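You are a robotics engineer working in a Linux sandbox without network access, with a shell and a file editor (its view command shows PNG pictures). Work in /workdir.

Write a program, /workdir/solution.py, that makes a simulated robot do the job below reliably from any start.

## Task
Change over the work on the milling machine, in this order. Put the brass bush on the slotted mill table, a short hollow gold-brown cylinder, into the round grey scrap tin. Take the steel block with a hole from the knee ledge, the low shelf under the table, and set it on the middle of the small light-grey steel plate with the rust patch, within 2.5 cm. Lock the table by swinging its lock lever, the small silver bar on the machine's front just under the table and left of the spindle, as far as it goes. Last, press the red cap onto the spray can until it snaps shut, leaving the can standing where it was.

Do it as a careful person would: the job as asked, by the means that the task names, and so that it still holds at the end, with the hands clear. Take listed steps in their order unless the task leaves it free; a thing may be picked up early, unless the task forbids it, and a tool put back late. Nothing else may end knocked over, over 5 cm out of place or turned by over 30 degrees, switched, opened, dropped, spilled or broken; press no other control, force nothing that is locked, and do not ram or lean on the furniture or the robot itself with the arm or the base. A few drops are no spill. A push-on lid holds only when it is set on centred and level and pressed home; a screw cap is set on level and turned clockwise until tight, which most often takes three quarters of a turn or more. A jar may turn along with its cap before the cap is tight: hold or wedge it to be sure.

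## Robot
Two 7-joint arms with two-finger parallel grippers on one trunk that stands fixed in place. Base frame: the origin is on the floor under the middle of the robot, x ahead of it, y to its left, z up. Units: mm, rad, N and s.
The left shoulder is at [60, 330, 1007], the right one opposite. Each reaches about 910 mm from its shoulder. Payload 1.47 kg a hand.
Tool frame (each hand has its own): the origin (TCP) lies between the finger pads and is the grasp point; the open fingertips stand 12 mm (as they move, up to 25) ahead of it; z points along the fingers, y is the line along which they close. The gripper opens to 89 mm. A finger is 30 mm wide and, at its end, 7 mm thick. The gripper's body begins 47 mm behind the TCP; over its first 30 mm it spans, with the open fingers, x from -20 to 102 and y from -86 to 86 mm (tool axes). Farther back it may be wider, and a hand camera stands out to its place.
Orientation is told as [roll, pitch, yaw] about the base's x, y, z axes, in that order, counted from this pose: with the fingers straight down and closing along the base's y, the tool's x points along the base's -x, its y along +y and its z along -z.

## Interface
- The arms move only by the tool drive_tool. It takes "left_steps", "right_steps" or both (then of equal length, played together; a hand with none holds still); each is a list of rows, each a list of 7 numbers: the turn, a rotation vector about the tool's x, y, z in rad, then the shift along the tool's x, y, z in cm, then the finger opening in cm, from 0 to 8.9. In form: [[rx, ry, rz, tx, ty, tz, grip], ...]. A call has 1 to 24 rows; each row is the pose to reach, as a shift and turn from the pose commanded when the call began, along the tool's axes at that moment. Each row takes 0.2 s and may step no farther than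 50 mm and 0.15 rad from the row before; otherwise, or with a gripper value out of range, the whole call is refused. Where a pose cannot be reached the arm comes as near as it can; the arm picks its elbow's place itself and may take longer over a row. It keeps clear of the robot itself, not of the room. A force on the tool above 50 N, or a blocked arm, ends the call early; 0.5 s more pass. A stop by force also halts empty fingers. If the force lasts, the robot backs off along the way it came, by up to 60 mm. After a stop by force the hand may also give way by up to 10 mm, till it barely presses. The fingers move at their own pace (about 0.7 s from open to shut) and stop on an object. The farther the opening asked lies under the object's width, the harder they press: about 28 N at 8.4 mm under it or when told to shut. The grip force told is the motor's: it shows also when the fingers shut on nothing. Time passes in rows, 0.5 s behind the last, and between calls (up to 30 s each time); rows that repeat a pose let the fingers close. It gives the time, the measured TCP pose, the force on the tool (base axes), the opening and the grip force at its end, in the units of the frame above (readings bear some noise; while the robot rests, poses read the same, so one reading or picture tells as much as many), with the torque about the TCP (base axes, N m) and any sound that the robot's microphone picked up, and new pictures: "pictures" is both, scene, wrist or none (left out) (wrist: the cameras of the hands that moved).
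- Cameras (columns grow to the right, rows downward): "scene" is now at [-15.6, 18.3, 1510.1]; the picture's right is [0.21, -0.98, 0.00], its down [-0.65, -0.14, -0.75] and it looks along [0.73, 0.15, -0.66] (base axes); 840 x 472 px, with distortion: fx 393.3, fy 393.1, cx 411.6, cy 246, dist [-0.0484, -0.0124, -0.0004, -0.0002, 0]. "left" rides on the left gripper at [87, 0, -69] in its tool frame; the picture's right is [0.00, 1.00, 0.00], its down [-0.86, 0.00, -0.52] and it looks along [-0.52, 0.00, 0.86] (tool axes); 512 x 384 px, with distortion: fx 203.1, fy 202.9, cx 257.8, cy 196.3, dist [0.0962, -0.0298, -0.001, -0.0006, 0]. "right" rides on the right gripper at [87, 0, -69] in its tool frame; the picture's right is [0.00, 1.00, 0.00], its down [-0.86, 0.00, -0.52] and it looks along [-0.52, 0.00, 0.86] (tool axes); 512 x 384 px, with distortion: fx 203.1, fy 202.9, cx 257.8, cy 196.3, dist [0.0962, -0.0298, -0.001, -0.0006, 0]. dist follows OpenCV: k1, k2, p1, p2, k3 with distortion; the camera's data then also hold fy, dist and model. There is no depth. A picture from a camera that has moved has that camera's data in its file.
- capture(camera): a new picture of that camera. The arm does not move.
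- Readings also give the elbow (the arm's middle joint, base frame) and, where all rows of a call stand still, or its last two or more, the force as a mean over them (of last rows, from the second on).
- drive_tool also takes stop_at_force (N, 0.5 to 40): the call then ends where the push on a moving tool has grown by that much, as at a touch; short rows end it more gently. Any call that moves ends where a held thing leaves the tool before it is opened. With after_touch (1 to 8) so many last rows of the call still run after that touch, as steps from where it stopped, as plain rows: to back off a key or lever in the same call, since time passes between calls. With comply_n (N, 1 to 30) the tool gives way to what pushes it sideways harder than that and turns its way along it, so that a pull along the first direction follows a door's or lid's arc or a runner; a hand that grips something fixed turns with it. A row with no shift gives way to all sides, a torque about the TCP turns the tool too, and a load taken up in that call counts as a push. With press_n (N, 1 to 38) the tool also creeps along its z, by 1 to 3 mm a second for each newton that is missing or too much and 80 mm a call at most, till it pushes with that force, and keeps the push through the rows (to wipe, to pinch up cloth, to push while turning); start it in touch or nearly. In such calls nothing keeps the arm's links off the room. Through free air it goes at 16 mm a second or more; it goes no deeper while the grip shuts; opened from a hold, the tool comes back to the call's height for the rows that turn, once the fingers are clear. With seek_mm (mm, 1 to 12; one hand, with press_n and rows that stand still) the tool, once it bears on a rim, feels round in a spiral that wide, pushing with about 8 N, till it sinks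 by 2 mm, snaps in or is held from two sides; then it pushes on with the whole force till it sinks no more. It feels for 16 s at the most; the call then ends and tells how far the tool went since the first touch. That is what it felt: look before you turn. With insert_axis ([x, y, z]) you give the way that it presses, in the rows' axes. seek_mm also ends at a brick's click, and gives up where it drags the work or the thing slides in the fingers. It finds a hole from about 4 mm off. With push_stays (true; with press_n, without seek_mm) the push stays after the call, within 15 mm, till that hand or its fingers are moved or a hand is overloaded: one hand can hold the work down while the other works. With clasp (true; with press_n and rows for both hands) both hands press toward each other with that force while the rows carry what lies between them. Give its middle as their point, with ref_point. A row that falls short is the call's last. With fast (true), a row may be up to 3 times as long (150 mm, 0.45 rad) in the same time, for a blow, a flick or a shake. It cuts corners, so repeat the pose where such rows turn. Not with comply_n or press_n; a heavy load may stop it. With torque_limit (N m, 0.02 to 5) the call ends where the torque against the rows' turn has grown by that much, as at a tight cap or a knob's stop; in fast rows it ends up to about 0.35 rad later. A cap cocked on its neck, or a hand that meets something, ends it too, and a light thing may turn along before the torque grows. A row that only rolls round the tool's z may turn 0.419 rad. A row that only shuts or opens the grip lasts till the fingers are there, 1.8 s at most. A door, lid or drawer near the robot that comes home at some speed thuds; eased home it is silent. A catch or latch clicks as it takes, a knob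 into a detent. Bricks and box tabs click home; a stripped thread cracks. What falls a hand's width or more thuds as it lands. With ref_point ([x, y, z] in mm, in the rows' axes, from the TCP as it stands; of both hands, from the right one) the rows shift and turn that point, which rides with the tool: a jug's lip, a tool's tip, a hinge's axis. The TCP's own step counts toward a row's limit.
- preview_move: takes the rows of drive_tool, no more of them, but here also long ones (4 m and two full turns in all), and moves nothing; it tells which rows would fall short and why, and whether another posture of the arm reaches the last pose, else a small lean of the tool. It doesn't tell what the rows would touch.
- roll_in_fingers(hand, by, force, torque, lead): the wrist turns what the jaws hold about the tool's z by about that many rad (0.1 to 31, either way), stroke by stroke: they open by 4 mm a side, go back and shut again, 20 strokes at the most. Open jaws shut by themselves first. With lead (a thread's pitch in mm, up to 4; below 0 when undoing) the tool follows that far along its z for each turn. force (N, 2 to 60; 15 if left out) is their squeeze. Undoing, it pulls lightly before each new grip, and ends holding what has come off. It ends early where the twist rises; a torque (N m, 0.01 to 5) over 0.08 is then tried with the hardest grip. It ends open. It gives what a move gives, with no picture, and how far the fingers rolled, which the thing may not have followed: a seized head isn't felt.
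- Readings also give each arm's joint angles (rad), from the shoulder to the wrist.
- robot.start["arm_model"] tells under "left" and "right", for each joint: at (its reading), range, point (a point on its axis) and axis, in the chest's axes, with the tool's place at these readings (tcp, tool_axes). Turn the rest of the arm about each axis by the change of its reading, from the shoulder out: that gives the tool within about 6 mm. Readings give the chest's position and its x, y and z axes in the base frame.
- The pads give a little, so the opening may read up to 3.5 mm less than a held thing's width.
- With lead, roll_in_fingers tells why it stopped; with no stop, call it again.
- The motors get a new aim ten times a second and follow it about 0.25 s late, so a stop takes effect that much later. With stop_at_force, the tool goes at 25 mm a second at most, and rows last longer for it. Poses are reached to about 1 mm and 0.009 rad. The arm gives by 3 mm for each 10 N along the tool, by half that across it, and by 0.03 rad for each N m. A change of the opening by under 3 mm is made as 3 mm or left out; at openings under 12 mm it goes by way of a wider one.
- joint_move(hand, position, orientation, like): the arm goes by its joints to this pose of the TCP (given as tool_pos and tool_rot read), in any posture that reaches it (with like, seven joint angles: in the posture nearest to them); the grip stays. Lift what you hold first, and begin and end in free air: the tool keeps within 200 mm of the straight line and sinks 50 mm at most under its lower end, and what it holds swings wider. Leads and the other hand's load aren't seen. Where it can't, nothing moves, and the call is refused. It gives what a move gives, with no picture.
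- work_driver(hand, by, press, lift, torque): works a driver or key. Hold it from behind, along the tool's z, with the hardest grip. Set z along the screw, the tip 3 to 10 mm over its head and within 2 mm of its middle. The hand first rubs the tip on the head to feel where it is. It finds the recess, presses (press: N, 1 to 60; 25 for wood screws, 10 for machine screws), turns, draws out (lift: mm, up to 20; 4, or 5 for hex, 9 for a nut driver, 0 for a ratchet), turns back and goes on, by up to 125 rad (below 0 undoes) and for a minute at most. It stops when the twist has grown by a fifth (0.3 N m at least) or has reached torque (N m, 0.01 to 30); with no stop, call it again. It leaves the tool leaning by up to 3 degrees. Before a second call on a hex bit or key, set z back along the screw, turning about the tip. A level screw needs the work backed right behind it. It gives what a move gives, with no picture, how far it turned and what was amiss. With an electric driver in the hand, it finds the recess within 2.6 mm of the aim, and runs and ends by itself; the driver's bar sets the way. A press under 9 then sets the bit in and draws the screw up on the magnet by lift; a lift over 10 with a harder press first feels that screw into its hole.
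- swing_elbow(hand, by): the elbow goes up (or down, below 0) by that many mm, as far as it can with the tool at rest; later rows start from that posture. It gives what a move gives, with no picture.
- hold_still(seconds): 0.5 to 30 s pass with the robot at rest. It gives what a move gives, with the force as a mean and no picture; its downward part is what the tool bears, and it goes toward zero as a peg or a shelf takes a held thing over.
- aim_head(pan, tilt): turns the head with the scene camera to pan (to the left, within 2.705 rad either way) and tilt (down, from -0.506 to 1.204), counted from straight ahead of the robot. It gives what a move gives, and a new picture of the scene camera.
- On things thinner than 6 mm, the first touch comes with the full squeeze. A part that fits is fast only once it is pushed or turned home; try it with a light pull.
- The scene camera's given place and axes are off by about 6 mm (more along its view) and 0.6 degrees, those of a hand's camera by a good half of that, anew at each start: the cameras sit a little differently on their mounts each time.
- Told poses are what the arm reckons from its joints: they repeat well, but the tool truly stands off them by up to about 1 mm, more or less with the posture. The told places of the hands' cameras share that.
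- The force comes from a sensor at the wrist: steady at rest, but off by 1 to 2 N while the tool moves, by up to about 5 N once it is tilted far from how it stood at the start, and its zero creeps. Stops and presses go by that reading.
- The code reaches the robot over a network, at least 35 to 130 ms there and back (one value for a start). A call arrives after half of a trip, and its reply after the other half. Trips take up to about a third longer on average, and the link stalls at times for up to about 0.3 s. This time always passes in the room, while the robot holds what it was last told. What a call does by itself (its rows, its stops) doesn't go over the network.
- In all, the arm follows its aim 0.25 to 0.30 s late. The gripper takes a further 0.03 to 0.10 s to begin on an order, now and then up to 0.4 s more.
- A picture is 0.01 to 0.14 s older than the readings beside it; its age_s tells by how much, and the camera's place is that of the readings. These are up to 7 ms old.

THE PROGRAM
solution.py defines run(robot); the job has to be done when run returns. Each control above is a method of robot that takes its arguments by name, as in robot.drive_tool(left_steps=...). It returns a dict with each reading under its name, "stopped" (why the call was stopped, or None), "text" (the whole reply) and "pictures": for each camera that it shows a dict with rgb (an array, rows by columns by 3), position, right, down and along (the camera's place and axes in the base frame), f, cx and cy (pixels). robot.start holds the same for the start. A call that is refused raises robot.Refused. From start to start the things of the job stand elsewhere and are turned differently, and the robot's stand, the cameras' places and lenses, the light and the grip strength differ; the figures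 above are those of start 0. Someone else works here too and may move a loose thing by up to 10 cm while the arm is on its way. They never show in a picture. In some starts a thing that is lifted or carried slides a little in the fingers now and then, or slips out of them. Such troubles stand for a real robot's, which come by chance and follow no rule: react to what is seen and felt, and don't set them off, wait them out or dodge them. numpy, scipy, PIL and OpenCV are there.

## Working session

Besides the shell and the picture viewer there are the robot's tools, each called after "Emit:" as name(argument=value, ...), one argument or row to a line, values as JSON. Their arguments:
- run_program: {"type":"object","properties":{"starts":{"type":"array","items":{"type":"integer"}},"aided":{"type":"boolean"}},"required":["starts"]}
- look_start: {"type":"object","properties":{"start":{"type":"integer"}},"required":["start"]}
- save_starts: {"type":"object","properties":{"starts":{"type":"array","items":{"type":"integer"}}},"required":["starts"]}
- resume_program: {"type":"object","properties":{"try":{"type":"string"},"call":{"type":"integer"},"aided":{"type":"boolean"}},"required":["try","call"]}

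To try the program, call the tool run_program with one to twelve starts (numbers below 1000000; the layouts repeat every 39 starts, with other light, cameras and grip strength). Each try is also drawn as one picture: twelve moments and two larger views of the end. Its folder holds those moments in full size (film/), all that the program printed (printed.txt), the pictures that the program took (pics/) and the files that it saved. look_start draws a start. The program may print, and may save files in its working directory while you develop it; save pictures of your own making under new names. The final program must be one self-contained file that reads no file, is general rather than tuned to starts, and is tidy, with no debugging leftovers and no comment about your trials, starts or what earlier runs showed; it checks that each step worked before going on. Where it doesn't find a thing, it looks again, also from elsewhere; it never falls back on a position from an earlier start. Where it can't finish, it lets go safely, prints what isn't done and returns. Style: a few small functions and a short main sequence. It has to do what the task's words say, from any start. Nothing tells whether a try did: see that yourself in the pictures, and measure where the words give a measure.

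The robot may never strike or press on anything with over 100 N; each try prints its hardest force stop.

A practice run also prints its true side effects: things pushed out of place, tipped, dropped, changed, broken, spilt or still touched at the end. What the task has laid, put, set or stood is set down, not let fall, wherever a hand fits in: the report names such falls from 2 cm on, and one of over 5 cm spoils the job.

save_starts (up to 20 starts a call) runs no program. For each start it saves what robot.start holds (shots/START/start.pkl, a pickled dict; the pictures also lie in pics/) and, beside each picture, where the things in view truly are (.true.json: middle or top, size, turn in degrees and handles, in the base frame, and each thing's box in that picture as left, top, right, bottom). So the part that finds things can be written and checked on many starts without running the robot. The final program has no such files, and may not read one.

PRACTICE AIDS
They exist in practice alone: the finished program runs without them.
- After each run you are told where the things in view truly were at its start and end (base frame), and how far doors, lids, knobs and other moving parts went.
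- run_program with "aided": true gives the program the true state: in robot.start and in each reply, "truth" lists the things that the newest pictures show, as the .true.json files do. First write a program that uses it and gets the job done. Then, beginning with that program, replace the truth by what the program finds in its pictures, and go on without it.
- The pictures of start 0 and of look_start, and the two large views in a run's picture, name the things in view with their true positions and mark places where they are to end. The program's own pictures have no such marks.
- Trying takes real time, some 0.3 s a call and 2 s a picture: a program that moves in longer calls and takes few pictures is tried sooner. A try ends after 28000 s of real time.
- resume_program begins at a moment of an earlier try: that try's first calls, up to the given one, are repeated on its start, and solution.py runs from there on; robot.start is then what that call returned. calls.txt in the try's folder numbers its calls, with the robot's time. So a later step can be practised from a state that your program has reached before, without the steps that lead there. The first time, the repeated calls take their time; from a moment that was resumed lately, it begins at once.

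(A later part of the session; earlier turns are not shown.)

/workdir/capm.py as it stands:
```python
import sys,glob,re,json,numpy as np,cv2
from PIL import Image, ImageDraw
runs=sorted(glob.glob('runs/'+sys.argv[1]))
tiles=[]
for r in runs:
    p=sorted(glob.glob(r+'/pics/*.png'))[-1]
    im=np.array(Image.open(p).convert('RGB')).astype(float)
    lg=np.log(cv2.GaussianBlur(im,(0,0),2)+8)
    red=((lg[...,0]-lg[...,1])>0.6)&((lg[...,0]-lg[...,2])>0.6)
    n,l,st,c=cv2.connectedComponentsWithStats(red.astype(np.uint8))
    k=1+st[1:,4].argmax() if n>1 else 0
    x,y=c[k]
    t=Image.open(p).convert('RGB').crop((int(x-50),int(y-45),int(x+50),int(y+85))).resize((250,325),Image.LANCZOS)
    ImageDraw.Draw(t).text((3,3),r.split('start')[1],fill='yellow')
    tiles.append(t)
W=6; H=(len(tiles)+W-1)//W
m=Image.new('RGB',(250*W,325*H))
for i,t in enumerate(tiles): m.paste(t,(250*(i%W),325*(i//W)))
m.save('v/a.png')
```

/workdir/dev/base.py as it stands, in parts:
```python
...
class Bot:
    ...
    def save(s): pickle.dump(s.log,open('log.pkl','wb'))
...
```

View /workdir/v/a.png

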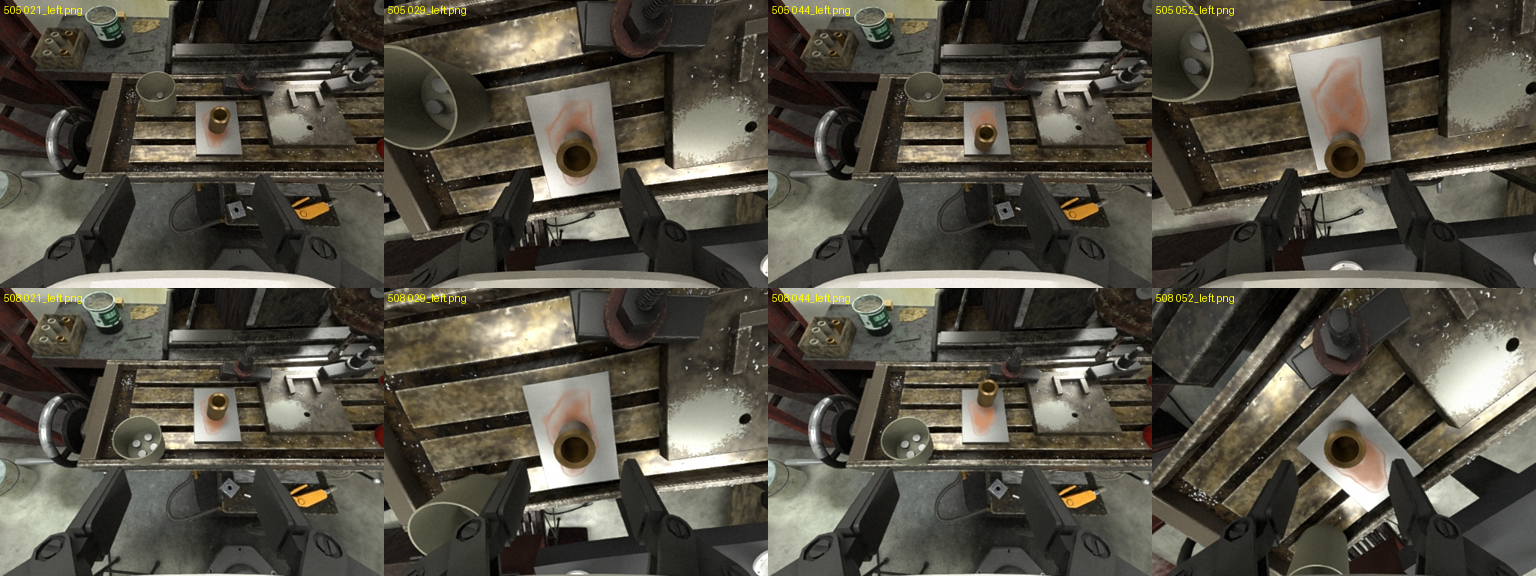

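Emit:
run_program(
  starts=[514,515,516,517,518,519,520,521],
)

```text
start 514: the program ran to its end; ended at 285 s after 169 calls; force stops 0; side effects: none; picture: runs/082_start514/film.png
truly, at the start (base frame, mm): blind bush middle [608.0, -311.0, 978.0], turned -135.0 degrees; scrap tin middle [733.0, -246.0, 970.0], turned -157.0 degrees; half-chamfered steel block middle [498.0, -260.0, 746.0], turned 143.0 degrees; steel plate middle [608.0, -311.0, 948.0], turned -135.0 degrees; table lock lever middle [555.0, -322.0, 815.0], turned to 0.0 degrees (shut 0.0, open 70.0); penetrating oil can middle [367.0, -755.0, 1021.0], turned 83.0 degrees; mains switch middle [413.0, -448.0, 1422.0], turned to 90.0 degrees (shut 0.0, open 90.0); quill lock lever middle [456.0, -595.0, 1332.0], turned to 0.0 degrees (shut 0.0, open 80.0); quill middle [569.0, -527.0, 1292.0], slid to -0.0 (shut 0.0, open 60.0); spindle middle [569.0, -527.0, 1168.0], turned to 0.0 degrees (shut 0.0, open 360.0); lid middle [371.0, -555.0, 963.0], turned -135.0 degrees
truly, at the end (base frame, mm): blind bush middle [733.0, -246.0, 974.0], turned -129.0 degrees; scrap tin middle [733.0, -246.0, 970.0], turned -157.0 degrees; half-chamfered steel block middle [608.0, -310.0, 974.0], turned 131.0 degrees; steel plate middle [608.0, -311.0, 948.0], turned -135.0 degrees; table lock lever middle [560.0, -317.0, 806.0], turned to 70.0 degrees (shut 0.0, open 70.0); penetrating oil can middle [367.0, -756.0, 1021.0], turned 84.0 degrees; raw steel block middle [-295.0, -893.0, 922.0], turned -134.0 degrees; raw steel block middle [-357.0, -831.0, 922.0], turned -143.0 degrees; flat file middle [287.0, -818.0, 947.0], turned -139.0 degrees; right table handwheel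 middle [172.0, -858.0, 858.0], turned to 0.0 degrees (shut 0.0, open 360.0)
truly, parts that move: table lock lever turns from 0 (shut) to 70 (open) degrees: 0 at the start, 0 to 70 on the way, 70 at the end; mains switch turns from 0 (shut) to 90 (open) degrees: 90 at the start, 90 to 90 on the way, 90 at the end; quill lock lever turns from 0 (shut) to 80 (open) degrees: 0 at the start, 0 to 0 on the way, 0 at the end; quill slides from 0 (shut) to 60 (open) mm: -0 at the start, -0 to -0 on the way, -0 at the end; spindle turns from 0 (shut) to 360 (open) degrees: 0 at the start, 0 to 0 on the way, 0 at the end; saddle lock lever turns from 0 (shut) to 70 (open) degrees: 0 at the start, 0 to 0 on the way, 0 at the end; feed lever turns from 0 (shut) to 66 (open) degrees: -0 at the start, -0 to -0 on the way, -0 at the end; mill table slides from -60 (shut) to 60 (open) mm: 0 at the start, 0 to 0 on the way, 0 at the end
All done.

start 515: the program ran to its end; ended at 254 s after 155 calls; force stops 0; side effects: none; picture: runs/082_start515/film.png
truly, at the start (base frame, mm): blind bush middle [665.0, 184.0, 978.0], turned -90.0 degrees; scrap tin middle [589.0, 367.0, 970.0], turned 170.0 degrees; half-chamfered steel block middle [492.0, 165.0, 746.0], turned -76.0 degrees; steel plate middle [665.0, 184.0, 948.0], turned -90.0 degrees; table lock lever middle [570.0, 165.0, 815.0], turned to 0.0 degrees (shut 0.0, open 70.0); penetrating oil can middle [637.0, -278.0, 1021.0], turned 108.0 degrees; mains switch middle [558.0, -25.0, 1422.0], turned to 90.0 degrees (shut 0.0, open 90.0); speed dial middle [558.0, -25.0, 1475.0], turned to 0.0 degrees (shut -50.0, open 50.0); quill lock lever middle [693.0, -98.0, 1332.0], turned to 0.0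 degrees (shut 0.0, open 80.0); lid middle [605.0, -130.0, 963.0], turned -90.0 degrees; quill middle [725.0, 30.0, 1292.0], slid to -0.0 (shut 0.0, open 60.0); spindle middle [725.0, 30.0, 1168.0], turned to 0.0 degrees (shut 0.0, open 360.0); steel slug middle [608.0, 364.0, 948.0], turned 170.0 degrees
truly, at the end (base frame, mm): blind bush middle [589.0, 364.0, 974.0], turned -72.0 degrees; scrap tin middle [589.0, 366.0, 970.0], turned 171.0 degrees; half-chamfered steel block middle [664.0, 183.0, 974.0], turned -104.0 degrees; steel plate middle [665.0, 184.0, 948.0], turned -90.0 degrees; table lock lever middle [570.0, 172.0, 806.0], turned to 70.0 degrees (shut 0.0, open 70.0); penetrating oil can middle [637.0, -279.0, 1021.0], turned 108.0 degrees; green tray middle [50.0, -920.0, 914.0], turned -89.0 degrees
truly, parts that move: table lock lever turns from 0 (shut) to 70 (open) degrees: 0 at the start, 0 to 70 on the way, 70 at the end; mains switch turns from 0 (shut) to 90 (open) degrees: 90 at the start, 90 to 90 on the way, 90 at the end; speed dial turns from -50 (shut) to 50 (open) degrees: 0 at the start, 0 to 0 on the way, 0 at the end; quill lock lever turns from 0 (shut) to 80 (open) degrees: 0 at the start, 0 to 0 on the way, 0 at the end; quill slides from 0 (shut) to 60 (open) mm: -0 at the start, -0 to -0 on the way, -0 at the end; spindle turns from 0 (shut) to 360 (open) degrees: 0 at the start, 0 to 0 on the way, 0 at the end; feed lever turns from 0 (shut) to 66 (open) degrees: -0 at the start, -0 to -0 on the way, -0 at the end; saddle lock lever turns from 0 (shut) to 70 (open) degrees: 0 at the start, 0 to 0 on the way, 0 at the end
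All done.

start 516: the program ran to its end; ended at 280 s after 168 calls; force stops 0; side effects: none; picture: runs/082_start516/film.png
truly, at the start (base frame, mm): blind bush middle [665.0, 279.0, 978.0], turned -90.0 degrees; scrap tin middle [650.0, 446.0, 970.0], turned 178.0 degrees; half-chamfered steel block middle [515.0, 223.0, 746.0], turned 92.0 degrees; steel plate middle [665.0, 279.0, 948.0], turned -90.0 degrees; table lock lever middle [570.0, 215.0, 815.0], turned to 0.0 degrees (shut 0.0, open 70.0); penetrating oil can middle [766.0, -192.0, 1021.0], turned -163.0 degrees; mains switch middle [558.0, 25.0, 1422.0], turned to 90.0 degrees (shut 0.0, open 90.0); speed dial middle [558.0, 25.0, 1475.0], turned to 0.0 degrees (shut -50.0, open 50.0); quill lock lever middle [693.0, -48.0, 1332.0], turned to 0.0 degrees (shut 0.0, open 80.0); lid middle [605.0, -80.0, 963.0], turned -90.0 degrees; quill middle [725.0, 80.0, 1292.0], slid to -0.0 (shut 0.0, open 60.0); spindle middle [725.0, 80.0, 1168.0], turned to 0.0 degrees (shut 0.0, open 360.0)
truly, at the end (base frame, mm): blind bush middle [651.0, 449.0, 974.0], turned -77.0 degrees; scrap tin middle [650.0, 447.0, 970.0], turned 178.0 degrees; half-chamfered steel block middle [665.0, 280.0, 974.0], turned 135.0 degrees; steel plate middle [665.0, 279.0, 948.0], turned -90.0 degrees; table lock lever middle [570.0, 222.0, 806.0], turned to 70.0 degrees (shut 0.0, open 70.0); penetrating oil can middle [766.0, -193.0, 1021.0], turned -163.0 degrees; raw steel block middle [285.0, -790.0, 922.0], turned -98.0 degrees; raw steel block middle [373.0, -790.0, 922.0], turned -89.0 degrees; green tray middle [50.0, -870.0, 914.0], turned -89.0 degrees; red tray middle [330.0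, -870.0, 914.0], turned -91.0 degrees; plug gauge middle [-126.0, -799.0, 908.0], turned -75.0 degrees
truly, parts that move: table lock lever turns from 0 (shut) to 70 (open) degrees: 0 at the start, 0 to 70 on the way, 70 at the end; mains switch turns from 0 (shut) to 90 (open) degrees: 90 at the start, 90 to 90 on the way, 90 at the end; speed dial turns from -50 (shut) to 50 (open) degrees: 0 at the start, 0 to 0 on the way, 0 at the end; quill lock lever turns from 0 (shut) to 80 (open) degrees: 0 at the start, 0 to 0 on the way, 0 at the end; quill slides from 0 (shut) to 60 (open) mm: -0 at the start, -0 to -0 on the way, -0 at the end; spindle turns from 0 (shut) to 360 (open) degrees: 0 at the start, 0 to 0 on the way, 0 at the end; saddle lock lever turns from 0 (shut) to 70 (open) degrees: 0 at the start, 0 to 0 on the way, 0 at the end; mill table slides from -60 (shut) to 60 (open) mm: 0 at the start, 0 to 0 on the way, 0 at the end
All done.

start 517: the program ran to its end; ended at 253 s after 158 calls; force stops 0; side effects: none; picture: runs/082_start517/film.png
truly, at the start (base frame, mm): blind bush middle [602.0, 206.0, 978.0], turned -90.0 degrees; scrap tin middle [587.0, 401.0, 970.0], turned -173.0 degrees; half-chamfered steel block middle [492.0, 165.0, 746.0], turned -76.0 degrees; steel plate middle [602.0, 206.0, 948.0], turned -90.0 degrees; table lock lever middle [570.0, 165.0, 815.0], turned to 0.0 degrees (shut 0.0, open 70.0); penetrating oil can middle [713.0, -165.0, 1021.0], turned 113.0 degrees; quill lock lever middle [693.0, -98.0, 1332.0], turned to 0.0 degrees (shut 0.0, open 80.0); quill middle [725.0, 30.0, 1292.0], slid to -0.0 (shut 0.0, open 60.0); lid middle [605.0, -130.0, 963.0], turned -90.0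 degrees; spindle middle [725.0, 30.0, 1168.0], turned to 0.0 degrees (shut 0.0, open 360.0)
truly, at the end (base frame, mm): blind bush middle [587.0, 400.0, 974.0], turned -69.0 degrees; scrap tin middle [587.0, 401.0, 970.0], turned -173.0 degrees; half-chamfered steel block middle [600.0, 205.0, 974.0], turned -103.0 degrees; steel plate middle [602.0, 206.0, 948.0], turned -90.0 degrees; table lock lever middle [570.0, 172.0, 806.0], turned to 70.0 degrees (shut 0.0, open 70.0); penetrating oil can middle [713.0, -165.0, 1021.0], turned 113.0 degrees; green tray middle [50.0, -920.0, 914.0], turned -89.0 degrees
truly, parts that move: table lock lever turns from 0 (shut) to 70 (open) degrees: 0 at the start, 0 to 70 on the way, 70 at the end; quill lock lever turns from 0 (shut) to 80 (open) degrees: 0 at the start, 0 to 0 on the way, 0 at the end; quill slides from 0 (shut) to 60 (open) mm: -0 at the start, -0 to -0 on the way, -0 at the end; spindle turns from 0 (shut) to 360 (open) degrees: 0 at the start, 0 to 0 on the way, 0 at the end; saddle lock lever turns from 0 (shut) to 70 (open) degrees: 0 at the start, 0 to 0 on the way, 0 at the end; mill table slides from -60 (shut) to 60 (open) mm: 0 at the start, 0 to 0 on the way, 0 at the end; right table handwheel turns from 0 (shut) to 360 (open) degrees: 0 at the start, 0 to 0 on the way, 0 at the end; left table handwheel turns from 0 (shut) to 360 (open) degrees: 0 at the start, 0 to 0 on the way, 0 at the end
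All done.

start 518: the program ran to its end; ended at 283 s after 168 calls; force stops 0; side effects: none; picture: runs/082_start518/film.png
truly, at the start (base frame, mm): blind bush middle [665.0, 303.0, 978.0], turned -90.0 degrees; scrap tin middle [645.0, 451.0, 970.0], turned -90.0 degrees; half-chamfered steel block middle [492.0, 215.0, 746.0], turned -76.0 degrees; steel plate middle [665.0, 303.0, 948.0], turned -90.0 degrees; table lock lever middle [570.0, 215.0, 815.0], turned to 0.0 degrees (shut 0.0, open 70.0); penetrating oil can middle [777.0, -120.0, 1021.0], turned -150.0 degrees; mains switch middle [558.0, 25.0, 1422.0], turned to 90.0 degrees (shut 0.0, open 90.0); speed dial middle [558.0, 25.0, 1475.0], turned to 0.0 degrees (shut -50.0, open 50.0); lid middle [605.0, -80.0, 963.0], turned -90.0 degrees; quill lock lever middle [693.0, -48.0, 1332.0], turned to 0.0 degrees (shut 0.0, open 80.0); spindle middle [725.0, 80.0, 1168.0], turned to 0.0 degrees (shut 0.0, open 360.0); quill middle [725.0, 80.0, 1292.0], slid to -0.0 (shut 0.0, open 60.0)
truly, at the end (base frame, mm): blind bush middle [642.0, 451.0, 974.0], turned -73.0 degrees; scrap tin middle [644.0, 450.0, 970.0], turned -92.0 degrees; half-chamfered steel block middle [664.0, 302.0, 974.0], turned -92.0 degrees; steel plate middle [665.0, 303.0, 948.0], turned -90.0 degrees; table lock lever middle [570.0, 222.0, 806.0], turned to 70.0 degrees (shut 0.0, open 70.0); penetrating oil can middle [777.0, -120.0, 1021.0], turned -150.0 degrees; green tray middle [50.0, -870.0, 914.0], turned -89.0 degrees; red tray middle [330.0, -870.0, 914.0], turned -91.0 degrees; plug gauge middle [-126.0, -799.0, 908.0], turned -75.0 degrees
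truly, parts that move: table lock lever turns from 0 (shut) to 70 (open) degrees: 0 at the start, 0 to 70 on the way, 70 at the end; mains switch turns from 0 (shut) to 90 (open) degrees: 90 at the start, 90 to 90 on the way, 90 at the end; speed dial turns from -50 (shut) to 50 (open) degrees: 0 at the start, 0 to 0 on the way, 0 at the end; quill lock lever turns from 0 (shut) to 80 (open) degrees: 0 at the start, 0 to 0 on the way, 0 at the end; spindle turns from 0 (shut) to 360 (open) degrees: 0 at the start, 0 to 0 on the way, 0 at the end; quill slides from 0 (shut) to 60 (open) mm: -0 at the start, -0 to -0 on the way, -0 at the end; saddle lock lever turns from 0 (shut) to 70 (open) degrees: 0 at the start, 0 to 0 on the way, 0 at the end; mill table slides from -60 (shut) to 60 (open) mm: 0 at the start, 0 to 0 on the way, 0 at the end
All done.

start 519: the program ran to its end; ended at 305 s after 174 calls; force stops 0; side effects: none; picture: runs/082_start519/film.png
truly, at the start (base frame, mm): blind bush middle [665.0, 254.0, 978.0], turned -90.0 degrees; scrap tin middle [645.0, 403.0, 970.0], turned -90.0 degrees; half-chamfered steel block middle [532.0, 170.0, 747.0], turned 63.0 degrees; steel plate middle [665.0, 254.0, 948.0], turned -90.0 degrees; table lock lever middle [570.0, 165.0, 815.0], turned to 0.0 degrees (shut 0.0, open 70.0); penetrating oil can middle [708.0, -255.0, 1021.0], turned 174.0 degrees; mains switch middle [558.0, -25.0, 1422.0], turned to 90.0 degrees (shut 0.0, open 90.0); speed dial middle [558.0, -25.0, 1475.0], turned to 0.0 degrees (shut -50.0, open 50.0); quill lock lever middle [693.0, -98.0, 1332.0], turned to 0.0 degrees (shut 0.0, open 80.0); quill middle [725.0, 30.0, 1292.0], slid to -0.0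 (shut 0.0, open 60.0); lid middle [605.0, -130.0, 963.0], turned -90.0 degrees; spindle middle [725.0, 30.0, 1168.0], turned to 0.0 degrees (shut 0.0, open 360.0); steel slug middle [664.0, 403.0, 948.0], turned -90.0 degrees
truly, at the end (base frame, mm): blind bush middle [645.0, 406.0, 974.0], turned -71.0 degrees; scrap tin middle [645.0, 404.0, 970.0], turned -90.0 degrees; half-chamfered steel block middle [665.0, 254.0, 974.0], turned 82.0 degrees; steel plate middle [665.0, 254.0, 948.0], turned -90.0 degrees; table lock lever middle [570.0, 172.0, 806.0], turned to 70.0 degrees (shut 0.0, open 70.0); penetrating oil can middle [708.0, -255.0, 1021.0], turned 174.0 degrees; green tray middle [50.0, -920.0, 914.0], turned -89.0 degrees
truly, parts that move: table lock lever turns from 0 (shut) to 70 (open) degrees: 0 at the start, 0 to 70 on the way, 70 at the end; mains switch turns from 0 (shut) to 90 (open) degrees: 90 at the start, 90 to 90 on the way, 90 at the end; speed dial turns from -50 (shut) to 50 (open) degrees: 0 at the start, 0 to 0 on the way, 0 at the end; quill lock lever turns from 0 (shut) to 80 (open) degrees: 0 at the start, 0 to 0 on the way, 0 at the end; quill slides from 0 (shut) to 60 (open) mm: -0 at the start, -0 to -0 on the way, -0 at the end; spindle turns from 0 (shut) to 360 (open) degrees: 0 at the start, 0 to 0 on the way, 0 at the end; feed lever turns from 0 (shut) to 66 (open) degrees: -0 at the start, -0 to -0 on the way, -0 at the end; saddle lock lever turns from 0 (shut) to 70 (open) degrees: 0 at the start, 0 to 0 on the way, 0 at the end
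scrap_bush: the left hand did not get through (stopped in row 3 (left hand): the held thing left the tool; the commanded pose is now the measured one)
All done.

start 520: the program ran to its end; ended at 244 s after 151 calls; force stops 0; side effects: none; picture: runs/082_start520/film.png
truly, at the start (base frame, mm): blind bush middle [665.0, 242.0, 978.0], turned -90.0 degrees; scrap tin middle [643.0, 384.0, 970.0], turned 29.0 degrees; half-chamfered steel block middle [492.0, 165.0, 746.0], turned -76.0 degrees; steel plate middle [665.0, 242.0, 948.0], turned -90.0 degrees; table lock lever middle [570.0, 165.0, 815.0], turned to 0.0 degrees (shut 0.0, open 70.0); penetrating oil can middle [694.0, -276.0, 1021.0], turned -155.0 degrees; mains switch middle [558.0, -25.0, 1422.0], turned to 90.0 degrees (shut 0.0, open 90.0); speed dial middle [558.0, -25.0, 1475.0], turned to 0.0 degrees (shut -50.0, open 50.0); quill lock lever middle [693.0, -98.0, 1332.0], turned to 0.0 degrees (shut 0.0, open 80.0); lid middle [605.0, -130.0, 963.0], turned -90.0 degrees; spindle middle [725.0, 30.0, 1168.0], turned to 0.0 degrees (shut 0.0, open 360.0); quill middle [725.0, 30.0, 1292.0], slid to -0.0 (shut 0.0, open 60.0)
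truly, at the end (base frame, mm): blind bush middle [645.0, 385.0, 974.0], turned -76.0 degrees; scrap tin middle [643.0, 384.0, 970.0], turned 30.0 degrees; half-chamfered steel block middle [665.0, 242.0, 974.0], turned -98.0 degrees; steel plate middle [665.0, 242.0, 948.0], turned -90.0 degrees; table lock lever middle [570.0, 172.0, 806.0], turned to 70.0 degrees (shut 0.0, open 70.0); penetrating oil can middle [692.0, -275.0, 1021.0], turned -156.0 degrees; raw steel block middle [373.0, -840.0, 922.0], turned -89.0 degrees; green tray middle [50.0, -920.0, 914.0], turned -89.0 degrees; red tray middle [330.0, -920.0, 914.0], turned -91.0 degrees; raw steel block middle [373.0, -920.0, 922.0], turned -86.0 degrees
truly, parts that move: table lock lever turns from 0 (shut) to 70 (open) degrees: 0 at the start, 0 to 70 on the way, 70 at the end; mains switch turns from 0 (shut) to 90 (open) degrees: 90 at the start, 90 to 90 on the way, 90 at the end; speed dial turns from -50 (shut) to 50 (open) degrees: 0 at the start, 0 to 0 on the way, 0 at the end; quill lock lever turns from 0 (shut) to 80 (open) degrees: 0 at the start, 0 to 0 on the way, 0 at the end; spindle turns from 0 (shut) to 360 (open) degrees: 0 at the start, 0 to 0 on the way, 0 at the end; quill slides from 0 (shut) to 60 (open) mm: -0 at the start, -0 to -0 on the way, -0 at the end; left table handwheel turns from 0 (shut) to 360 (open) degrees: 0 at the start, 0 to 0 on the way, 0 at the end; saddle lock lever turns from 0 (shut) to 70 (open) degrees: 0 at the start, 0 to 0 on the way, 0 at the end
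All done.

start 521: the program ran to its end; ended at 269 s after 163 calls; force stops 0; side effects: none; picture: runs/082_start521/film.png
truly, at the start (base frame, mm): blind bush middle [665.0, 233.0, 978.0], turned -90.0 degrees; scrap tin middle [708.0, 398.0, 970.0], turned 102.0 degrees; half-chamfered steel block middle [542.0, 173.0, 747.0], turned 33.0 degrees; steel plate middle [665.0, 233.0, 948.0], turned -90.0 degrees; table lock lever middle [570.0, 165.0, 815.0], turned to 0.0 degrees (shut 0.0, open 70.0); penetrating oil can middle [633.0, -223.0, 1021.0], turned 125.0 degrees; lid middle [605.0, -130.0, 963.0], turned -90.0 degrees; quill lock lever middle [693.0, -98.0, 1332.0], turned to 0.0 degrees (shut 0.0, open 80.0); spindle middle [725.0, 30.0, 1168.0], turned to 0.0 degrees (shut 0.0, open 360.0); quill middle [725.0, 30.0, 1292.0], slid to -0.0 (shut 0.0, open 60.0)
truly, at the end (base frame, mm): blind bush middle [705.0, 399.0, 974.0], turned -75.0 degrees; scrap tin middle [708.0, 399.0, 970.0], turned 101.0 degrees; half-chamfered steel block middle [665.0, 232.0, 974.0], turned 19.0 degrees; steel plate middle [665.0, 233.0, 948.0], turned -90.0 degrees; table lock lever middle [570.0, 172.0, 806.0], turned to 70.0 degrees (shut 0.0, open 70.0); penetrating oil can middle [632.0, -222.0, 1021.0], turned 125.0 degrees; green tray middle [50.0, -920.0, 914.0], turned -89.0 degrees
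truly, parts that move: table lock lever turns from 0 (shut) to 70 (open) degrees: 0 at the start, 0 to 70 on the way, 70 at the end; quill lock lever turns from 0 (shut) to 80 (open) degrees: 0 at the start, 0 to 0 on the way, 0 at the end; spindle turns from 0 (shut) to 360 (open) degrees: 0 at the start, 0 to 0 on the way, 0 at the end; quill slides from 0 (shut) to 60 (open) mm: -0 at the start, -0 to -0 on the way, -0 at the end; saddle lock lever turns from 0 (shut) to 70 (open) degrees: 0 at the start, 0 to 0 on the way, 0 at the end; mill table slides from -60 (shut) to 60 (open) mm: 0 at the start, 0 to 0 on the way, 0 at the end; right table handwheel turns from 0 (shut) to 360 (open) degrees: 0 at the start, 0 to 0 on the way, 0 at the end; left table handwheel turns from 0 (shut) to 360 (open) degrees: 0 at the start, 0 to 0 on the way, 0 at the end
All done.
```

Emit:
run_program(
  starts=[522,523,524,525,526,527,528],
)

```text
start 522: the program ran to its end; ended at 277 s after 166 calls; force stops 0; side effects: none; picture: runs/083_start522/film.png
truly, at the start (base frame, mm): blind bush middle [665.0, 230.0, 978.0], turned -90.0 degrees; scrap tin middle [682.0, 366.0, 970.0], turned -140.0 degrees; half-chamfered steel block middle [524.0, 175.0, 746.0], turned -75.0 degrees; steel plate middle [665.0, 230.0, 948.0], turned -90.0 degrees; table lock lever middle [570.0, 165.0, 815.0], turned to 0.0 degrees (shut 0.0, open 70.0); penetrating oil can middle [643.0, -238.0, 1021.0], turned 80.0 degrees; lid middle [605.0, -130.0, 963.0], turned -90.0 degrees; quill middle [725.0, 30.0, 1292.0], slid to -0.0 (shut 0.0, open 60.0); spindle middle [725.0, 30.0, 1168.0], turned to 0.0 degrees (shut 0.0, open 360.0)
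truly, at the end (base frame, mm): blind bush middle [683.0, 363.0, 974.0], turned -77.0 degrees; scrap tin middle [683.0, 365.0, 970.0], turned -140.0 degrees; half-chamfered steel block middle [664.0, 231.0, 974.0], turned -48.0 degrees; steel plate middle [665.0, 230.0, 948.0], turned -90.0 degrees; table lock lever middle [570.0, 172.0, 806.0], turned to 70.0 degrees (shut 0.0, open 70.0); penetrating oil can middle [644.0, -239.0, 1021.0], turned 80.0 degrees; green tray middle [50.0, -920.0, 914.0], turned -89.0 degrees; red tray middle [330.0, -920.0, 914.0], turned -91.0 degrees
truly, parts that move: table lock lever turns from 0 (shut) to 70 (open) degrees: 0 at the start, 0 to 70 on the way, 70 at the end; quill slides from 0 (shut) to 60 (open) mm: -0 at the start, -0 to -0 on the way, -0 at the end; spindle turns from 0 (shut) to 360 (open) degrees: 0 at the start, 0 to 0 on the way, 0 at the end; saddle lock lever turns from 0 (shut) to 70 (open) degrees: 0 at the start, 0 to 0 on the way, 0 at the end; mill table slides from -60 (shut) to 60 (open) mm: 0 at the start, 0 to 0 on the way, 0 at the end; right table handwheel turns from 0 (shut) to 360 (open) degrees: 0 at the start, 0 to 0 on the way, 0 at the end; left table handwheel turns from 0 (shut) to 360 (open) degrees: 0 at the start, 0 to 0 on the way, 0 at the end; saddle slides from -20 (shut) to 40 (open) mm: 0 at the start, 0 to 0 on the way, 0 at the end
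All done.

start 523: the program ran to its end; ended at 303 s after 180 calls; force stops 0; side effects: none; picture: runs/083_start523/film.png
truly, at the start (base frame, mm): blind bush middle [665.0, 227.0, 978.0], turned -90.0 degrees; scrap tin middle [713.0, 375.0, 970.0], turned 97.0 degrees; half-chamfered steel block middle [520.0, 172.0, 746.0], turned 81.0 degrees; steel plate middle [665.0, 227.0, 948.0], turned -90.0 degrees; table lock lever middle [570.0, 165.0, 815.0], turned to 0.0 degrees (shut 0.0, open 70.0); penetrating oil can middle [621.0, -224.0, 1021.0], turned 177.0 degrees; mains switch middle [558.0, -25.0, 1422.0], turned to 90.0 degrees (shut 0.0, open 90.0); quill lock lever middle [693.0, -98.0, 1332.0], turned to 0.0 degrees (shut 0.0, open 80.0); lid middle [605.0, -130.0, 963.0], turned -90.0 degrees; spindle middle [725.0, 30.0, 1168.0], turned to 0.0 degrees (shut 0.0, open 360.0); quill middle [725.0, 30.0, 1292.0], slid to -0.0 (shut 0.0, open 60.0)
truly, at the end (base frame, mm): blind bush middle [715.0, 378.0, 974.0], turned -72.0 degrees; scrap tin middle [713.0, 376.0, 970.0], turned 97.0 degrees; half-chamfered steel block middle [665.0, 226.0, 974.0], turned 133.0 degrees; steel plate middle [665.0, 227.0, 948.0], turned -90.0 degrees; table lock lever middle [570.0, 172.0, 806.0], turned to 70.0 degrees (shut 0.0, open 70.0); penetrating oil can middle [620.0, -223.0, 1021.0], turned 177.0 degrees; raw steel block middle [373.0, -840.0, 922.0], turned -89.0 degrees; green tray middle [50.0, -920.0, 914.0], turned -89.0 degrees; red tray middle [330.0, -920.0, 914.0], turned -91.0 degrees
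truly, parts that move: table lock lever turns from 0 (shut) to 70 (open) degrees: 0 at the start, 0 to 70 on the way, 70 at the end; mains switch turns from 0 (shut) to 90 (open) degrees: 90 at the start, 90 to 90 on the way, 90 at the end; quill lock lever turns from 0 (shut) to 80 (open) degrees: 0 at the start, 0 to 0 on the way, 0 at the end; spindle turns from 0 (shut) to 360 (open) degrees: 0 at the start, 0 to 0 on the way, 0 at the end; quill slides from 0 (shut) to 60 (open) mm: -0 at the start, -0 to -0 on the way, -0 at the end; left table handwheel turns from 0 (shut) to 360 (open) degrees: 0 at the start, 0 to 0 on the way, 0 at the end; saddle lock lever turns from 0 (shut) to 70 (open) degrees: 0 at the start, 0 to 0 on the way, 0 at the end; mill table slides from -60 (shut) to 60 (open) mm: 0 at the start, 0 to 0 on the way, 0 at the end
All done.

start 524: the program ran to its end; ended at 286 s after 168 calls; force stops 0; side effects: none; picture: runs/083_start524/film.png
truly, at the start (base frame, mm): blind bush middle [615.0, 287.0, 978.0], turned -90.0 degrees; scrap tin middle [637.0, 401.0, 970.0], turned 179.0 degrees; half-chamfered steel block middle [442.0, 215.0, 746.0], turned -76.0 degrees; steel plate middle [615.0, 287.0, 948.0], turned -90.0 degrees; table lock lever middle [520.0, 215.0, 815.0], turned to 0.0 degrees (shut 0.0, open 70.0); penetrating oil can middle [633.0, -194.0, 1021.0], turned -162.0 degrees; quill middle [675.0, 80.0, 1292.0], slid to -0.0 (shut 0.0, open 60.0); spindle middle [675.0, 80.0, 1168.0], turned to 0.0 degrees (shut 0.0, open 360.0); lid middle [555.0, -80.0, 963.0], turned -90.0 degrees
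truly, at the end (base frame, mm): blind bush middle [637.0, 399.0, 974.0], turned -78.0 degrees; scrap tin middle [637.0, 400.0, 970.0], turned 179.0 degrees; half-chamfered steel block middle [614.0, 286.0, 974.0], turned -42.0 degrees; steel plate middle [615.0, 287.0, 948.0], turned -90.0 degrees; table lock lever middle [520.0, 222.0, 806.0], turned to 70.0 degrees (shut 0.0, open 70.0); penetrating oil can middle [632.0, -194.0, 1021.0], turned -161.0 degrees; raw steel block middle [235.0, -790.0, 922.0], turned -98.0 degrees; red tray middle [280.0, -870.0, 914.0], turned -91.0 degrees; green tray middle [0.0, -870.0, 914.0], turned -89.0 degrees
truly, parts that move: table lock lever turns from 0 (shut) to 70 (open) degrees: 0 at the start, 0 to 70 on the way, 70 at the end; quill slides from 0 (shut) to 60 (open) mm: -0 at the start, -0 to -0 on the way, -0 at the end; spindle turns from 0 (shut) to 360 (open) degrees: 0 at the start, 0 to 0 on the way, 0 at the end; left table handwheel turns from 0 (shut) to 360 (open) degrees: 0 at the start, 0 to 0 on the way, 0 at the end; saddle lock lever turns from 0 (shut) to 70 (open) degrees: 0 at the start, 0 to 0 on the way, 0 at the end; mill table slides from -60 (shut) to 60 (open) mm: 0 at the start, 0 to 0 on the way, 0 at the end; right table handwheel turns from 0 (shut) to 360 (open) degrees: 0 at the start, 0 to 0 on the way, 0 at the end; saddle slides from -20 (shut) to 40 (open) mm: 0 at the start, 0 to 0 on the way, 0 at the end
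All done.

start 525: the program ran to its end; ended at 303 s after 177 calls; force stops 0; side effects: none; picture: runs/083_start525/film.png
truly, at the start (base frame, mm): blind bush middle [615.0, 274.0, 978.0], turned -90.0 degrees; scrap tin middle [660.0, 433.0, 970.0], turned 174.0 degrees; half-chamfered steel block middle [455.0, 225.0, 746.0], turned -115.0 degrees; steel plate middle [615.0, 274.0, 948.0], turned -90.0 degrees; table lock lever middle [520.0, 215.0, 815.0], turned to 0.0 degrees (shut 0.0, open 70.0); penetrating oil can middle [536.0, -174.0, 1021.0], turned -162.0 degrees; lid middle [555.0, -80.0, 963.0], turned -90.0 degrees; spindle middle [675.0, 80.0, 1168.0], turned to 0.0 degrees (shut 0.0, open 360.0); quill middle [675.0, 80.0, 1292.0], slid to -0.0 (shut 0.0, open 60.0); flat file middle [681.0, -326.0, 947.0], turned -94.0 degrees; saddle lock lever middle [513.0, -122.0, 805.0], turned to 0.0 degrees (shut 0.0, open 70.0); mill table middle [649.0, 104.0, 911.0], slid to 0.0 (shut -60.0, open 60.0)
truly, at the end (base frame, mm): blind bush middle [659.0, 429.0, 974.0], turned -74.0 degrees; scrap tin middle [660.0, 431.0, 970.0], turned 174.0 degrees; half-chamfered steel block middle [615.0, 273.0, 974.0], turned -132.0 degrees; steel plate middle [615.0, 274.0, 948.0], turned -90.0 degrees; table lock lever middle [520.0, 222.0, 806.0], turned to 70.0 degrees (shut 0.0, open 70.0); penetrating oil can middle [535.0, -174.0, 1021.0], turned -161.0 degrees; raw steel block middle [235.0, -790.0, 922.0], turned -98.0 degrees; red tray middle [280.0, -870.0, 914.0], turned -91.0 degrees; green tray middle [0.0, -870.0, 914.0], turned -89.0 degrees
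truly, parts that move: table lock lever turns from 0 (shut) to 70 (open) degrees: 0 at the start, 0 to 70 on the way, 70 at the end; spindle turns from 0 (shut) to 360 (open) degrees: 0 at the start, 0 to 0 on the way, 0 at the end; quill slides from 0 (shut) to 60 (open) mm: -0 at the start, -0 to -0 on the way, -0 at the end; saddle lock lever turns from 0 (shut) to 70 (open) degrees: 0 at the start, 0 to 0 on the way, 0 at the end; mill table slides from -60 (shut) to 60 (open) mm: 0 at the start, 0 to 0 on the way, 0 at the end; left table handwheel turns from 0 (shut) to 360 (open) degrees: 0 at the start, 0 to 0 on the way, 0 at the end; right table handwheel turns from 0 (shut) to 360 (open) degrees: 0 at the start, 0 to 0 on the way, 0 at the end; saddle slides from -20 (shut) to 40 (open) mm: 0 at the start, 0 to 0 on the way, 0 at the end
All done.

start 526: the program ran to its end; ended at 297 s after 170 calls; force stops 0; side effects: none; picture: runs/083_start526/film.png
truly, at the start (base frame, mm): blind bush middle [615.0, 305.0, 978.0], turned -90.0 degrees; scrap tin middle [595.0, 453.0, 970.0], turned -90.0 degrees; half-chamfered steel block middle [486.0, 224.0, 747.0], turned -123.0 degrees; steel plate middle [615.0, 305.0, 948.0], turned -90.0 degrees; table lock lever middle [520.0, 215.0, 815.0], turned to 0.0 degrees (shut 0.0, open 70.0); penetrating oil can middle [637.0, -260.0, 1021.0], turned 0.0 degrees; quill lock lever middle [643.0, -48.0, 1332.0], turned to 0.0 degrees (shut 0.0, open 80.0); lid middle [555.0, -80.0, 963.0], turned -90.0 degrees; spindle middle [675.0, 80.0, 1168.0], turned to 0.0 degrees (shut 0.0, open 360.0); quill middle [675.0, 80.0, 1292.0], slid to -0.0 (shut 0.0, open 60.0); saddle lock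 lever middle [513.0, -122.0, 805.0], turned to 0.0 degrees (shut 0.0, open 70.0); mill table middle [649.0, 104.0, 911.0], slid to 0.0 (shut -60.0, open 60.0); flat file middle [681.0, -326.0, 947.0], turned -94.0 degrees
truly, at the end (base frame, mm): blind bush middle [596.0, 456.0, 974.0], turned -74.0 degrees; scrap tin middle [594.0, 454.0, 970.0], turned -90.0 degrees; half-chamfered steel block middle [614.0, 303.0, 974.0], turned -130.0 degrees; steel plate middle [615.0, 305.0, 948.0], turned -90.0 degrees; table lock lever middle [520.0, 222.0, 806.0], turned to 70.0 degrees (shut 0.0, open 70.0); penetrating oil can middle [636.0, -261.0, 1021.0], turned 0.0 degrees; raw steel block middle [235.0, -790.0, 922.0], turned -98.0 degrees; red tray middle [280.0, -870.0, 914.0], turned -91.0 degrees; green tray middle [0.0, -870.0, 914.0], turned -89.0 degrees
truly, parts that move: table lock lever turns from 0 (shut) to 70 (open) degrees: 0 at the start, 0 to 70 on the way, 70 at the end; quill lock lever turns from 0 (shut) to 80 (open) degrees: 0 at the start, 0 to 0 on the way, 0 at the end; spindle turns from 0 (shut) to 360 (open) degrees: 0 at the start, 0 to 0 on the way, 0 at the end; quill slides from 0 (shut) to 60 (open) mm: -0 at the start, -0 to -0 on the way, -0 at the end; saddle lock lever turns from 0 (shut) to 70 (open) degrees: 0 at the start, 0 to 0 on the way, 0 at the end; mill table slides from -60 (shut) to 60 (open) mm: 0 at the start, 0 to 0 on the way, 0 at the end; right table handwheel turns from 0 (shut) to 360 (open) degrees: 0 at the start, 0 to 0 on the way, 0 at the end; left table handwheel turns from 0 (shut) to 360 (open) degrees: 0 at the start, 0 to 0 on the way, 0 at the end
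All done.

start 527: the program ran to its end; ended at 307 s after 183 calls; force stops 0; side effects: none; picture: runs/083_start527/film.png
truly, at the start (base frame, mm): blind bush middle [643.0, -298.0, 978.0], turned -135.0 degrees; scrap tin middle [825.0, -264.0, 970.0], turned -48.0 degrees; half-chamfered steel block middle [465.0, -231.0, 746.0], turned -121.0 degrees; steel plate middle [643.0, -298.0, 948.0], turned -135.0 degrees; table lock lever middle [520.0, -286.0, 815.0], turned to 0.0 degrees (shut 0.0, open 70.0); penetrating oil can middle [298.0, -620.0, 1021.0], turned -94.0 degrees; quill lock lever middle [421.0, -560.0, 1332.0], turned to 0.0 degrees (shut 0.0, open 80.0); quill middle [534.0, -491.0, 1292.0], slid to -0.0 (shut 0.0, open 60.0); spindle middle [534.0, -491.0, 1168.0], turned to 0.0 degrees (shut 0.0, open 360.0); lid middle [336.0, -520.0, 963.0], turned -135.0 degrees
truly, at the end (base frame, mm): blind bush middle [826.0, -266.0, 974.0], turned -133.0 degrees; scrap tin middle [824.0, -265.0, 970.0], turned -48.0 degrees; half-chamfered steel block middle [643.0, -300.0, 974.0], turned -87.0 degrees; steel plate middle [643.0, -298.0, 948.0], turned -135.0 degrees; table lock lever middle [525.0, -282.0, 806.0], turned to 70.0 degrees (shut 0.0, open 70.0); penetrating oil can middle [296.0, -619.0, 1021.0], turned -94.0 degrees; flat file middle [252.0, -783.0, 947.0], turned -139.0 degrees; raw steel block middle [-330.0, -858.0, 922.0], turned -134.0 degrees; raw steel block middle [-392.0, -796.0, 922.0], turned -143.0 degrees; lid middle [296.0, -619.0, 1093.0], turned -101.0 degrees; right table handwheel middle [137.0, -823.0, 858.0], turned to 0.0 degrees (shut 0.0, open 360.0); raw steel block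 middle [-387.0, -914.0, 922.0], turned -131.0 degrees
truly, parts that move: table lock lever turns from 0 (shut) to 70 (open) degrees: 0 at the start, 0 to 70 on the way, 70 at the end; quill lock lever turns from 0 (shut) to 80 (open) degrees: 0 at the start, 0 to 0 on the way, 0 at the end; quill slides from 0 (shut) to 60 (open) mm: -0 at the start, -0 to -0 on the way, -0 at the end; spindle turns from 0 (shut) to 360 (open) degrees: 0 at the start, 0 to 0 on the way, 0 at the end; feed lever turns from 0 (shut) to 66 (open) degrees: -0 at the start, -0 to -0 on the way, -0 at the end; saddle lock lever turns from 0 (shut) to 70 (open) degrees: 0 at the start, 0 to 0 on the way, 0 at the end; mill table slides from -60 (shut) to 60 (open) mm: 0 at the start, 0 to 0 on the way, 0 at the end; left table handwheel turns from 0 (shut) to 360 (open) degrees: 0 at the start, 0 to 0 on the way, 0 at the end
All done.

start 528: the program ran to its end; ended at 270 s after 158 calls; force stops 0; side effects: none; picture: runs/083_start528/film.png
truly, at the start (base frame, mm): blind bush middle [665.0, 252.0, 978.0], turned -90.0 degrees; scrap tin middle [645.0, 400.0, 970.0], turned -90.0 degrees; half-chamfered steel block middle [492.0, 165.0, 746.0], turned -76.0 degrees; steel plate middle [665.0, 252.0, 948.0], turned -90.0 degrees; table lock lever middle [570.0, 165.0, 815.0], turned to 0.0 degrees (shut 0.0, open 70.0); penetrating oil can middle [755.0, -186.0, 1021.0], turned -116.0 degrees; mains switch middle [558.0, -25.0, 1422.0], turned to 90.0 degrees (shut 0.0, open 90.0); quill lock lever middle [693.0, -98.0, 1332.0], turned to 0.0 degrees (shut 0.0, open 80.0); lid middle [605.0, -130.0, 963.0], turned -90.0 degrees; quill middle [725.0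, 30.0, 1292.0], slid to -0.0 (shut 0.0, open 60.0); spindle middle [725.0, 30.0, 1168.0], turned to 0.0 degrees (shut 0.0, open 360.0)
truly, at the end (base frame, mm): blind bush middle [642.0, 399.0, 974.0], turned -75.0 degrees; scrap tin middle [644.0, 399.0, 970.0], turned -90.0 degrees; half-chamfered steel block middle [663.0, 252.0, 974.0], turned -97.0 degrees; steel plate middle [665.0, 252.0, 948.0], turned -90.0 degrees; table lock lever middle [570.0, 172.0, 806.0], turned to 70.0 degrees (shut 0.0, open 70.0); penetrating oil can middle [754.0, -186.0, 1021.0], turned -116.0 degrees; green tray middle [50.0, -920.0, 914.0], turned -89.0 degrees
truly, parts that move: table lock lever turns from 0 (shut) to 70 (open) degrees: 0 at the start, 0 to 70 on the way, 70 at the end; mains switch turns from 0 (shut) to 90 (open) degrees: 90 at the start, 90 to 90 on the way, 90 at the end; quill lock lever turns from 0 (shut) to 80 (open) degrees: 0 at the start, 0 to 0 on the way, 0 at the end; quill slides from 0 (shut) to 60 (open) mm: -0 at the start, -0 to -0 on the way, -0 at the end; spindle turns from 0 (shut) to 360 (open) degrees: 0 at the start, 0 to 0 on the way, 0 at the end; saddle lock lever turns from 0 (shut) to 70 (open) degrees: 0 at the start, 0 to 0 on the way, 0 at the end; mill table slides from -60 (shut) to 60 (open) mm: 0 at the start, 0 to 0 on the way, 0 at the end; right table handwheel turns from 0 (shut) to 360 (open) degrees: 0 at the start, 0 to 0 on the way, 0 at the end
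All done.
```

```bash
cd /workdir && export OMP_NUM_THREADS=1 && python capm.py '08[123]_*' && python -c "
from PIL import Image
im=Image.open('v/a.png'); print(im.size); im.resize((im.width*2//3,im.height*2//3)).save('v/a.png')" && cmp solution.py final_v7.py && cmp solution.py runs/083_start528/solution.py && echo same && wc -l solution.py && grep -nE "print\(|open\(|pickle|truth|TODO|debug|trial|start [0-9]" solution.py; grep -L "^All done" runs/08[0-3]_*/printed.txt; grep -h "^s[a-z_]*:\|^lock\|^cap\|^find\|^park" runs/08[0-3]_*/printed.txt | cut -c1-100 | sort | uniq -c
```

```text
(1500, 1625)
same
1087 solution.py
1067:            print(f"{step.__name__}: {trouble}")
1087:    print("Not done: " + "; ".join(words for _, words in steps) if steps else "All done.")
      2 scrap_bush: the fingers shut to 0 mm, not on the bush
      3 scrap_bush: the left hand did not get through (stopped in row 3 (left hand): the held thing left the
      1 set_block: the right hand did not get through (stopped in row 8 (right hand): the held thing left th
```

View /workdir/v/a.png

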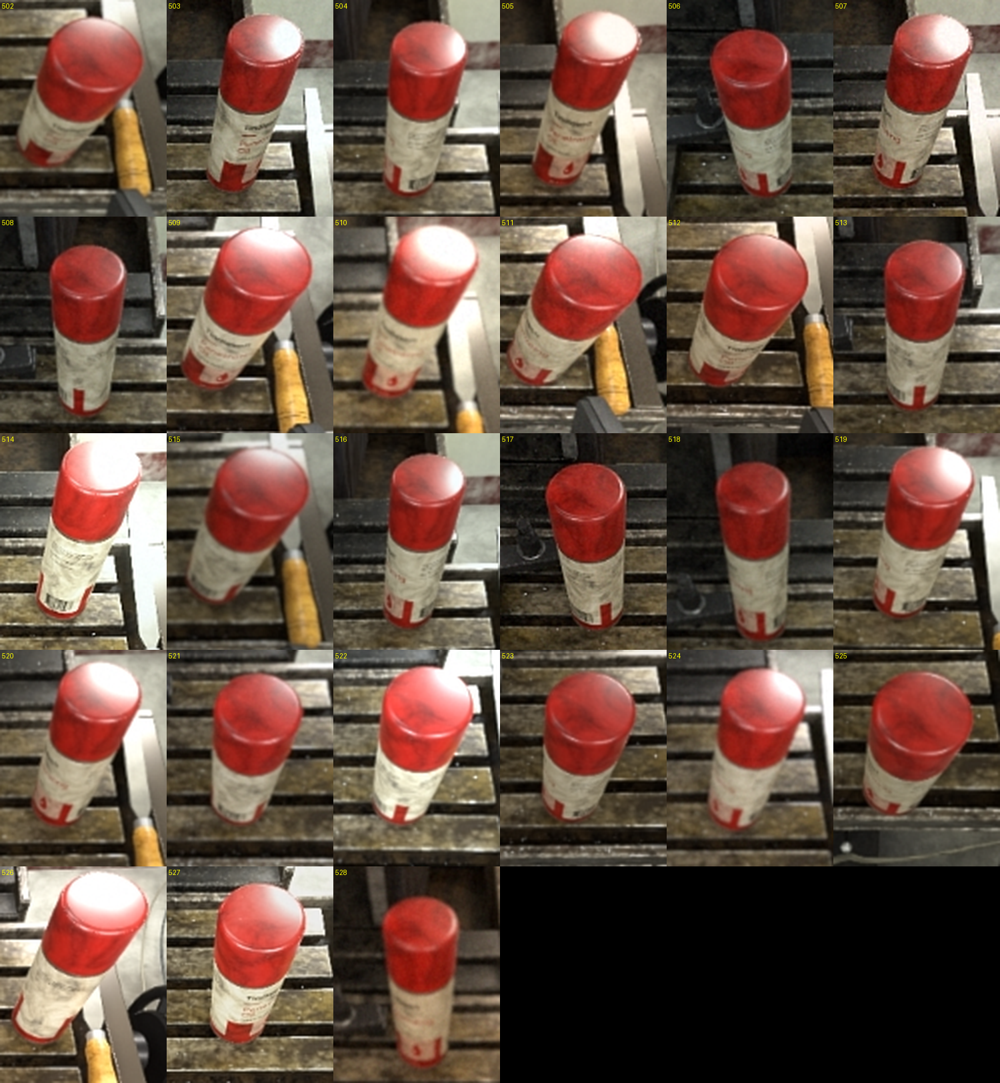

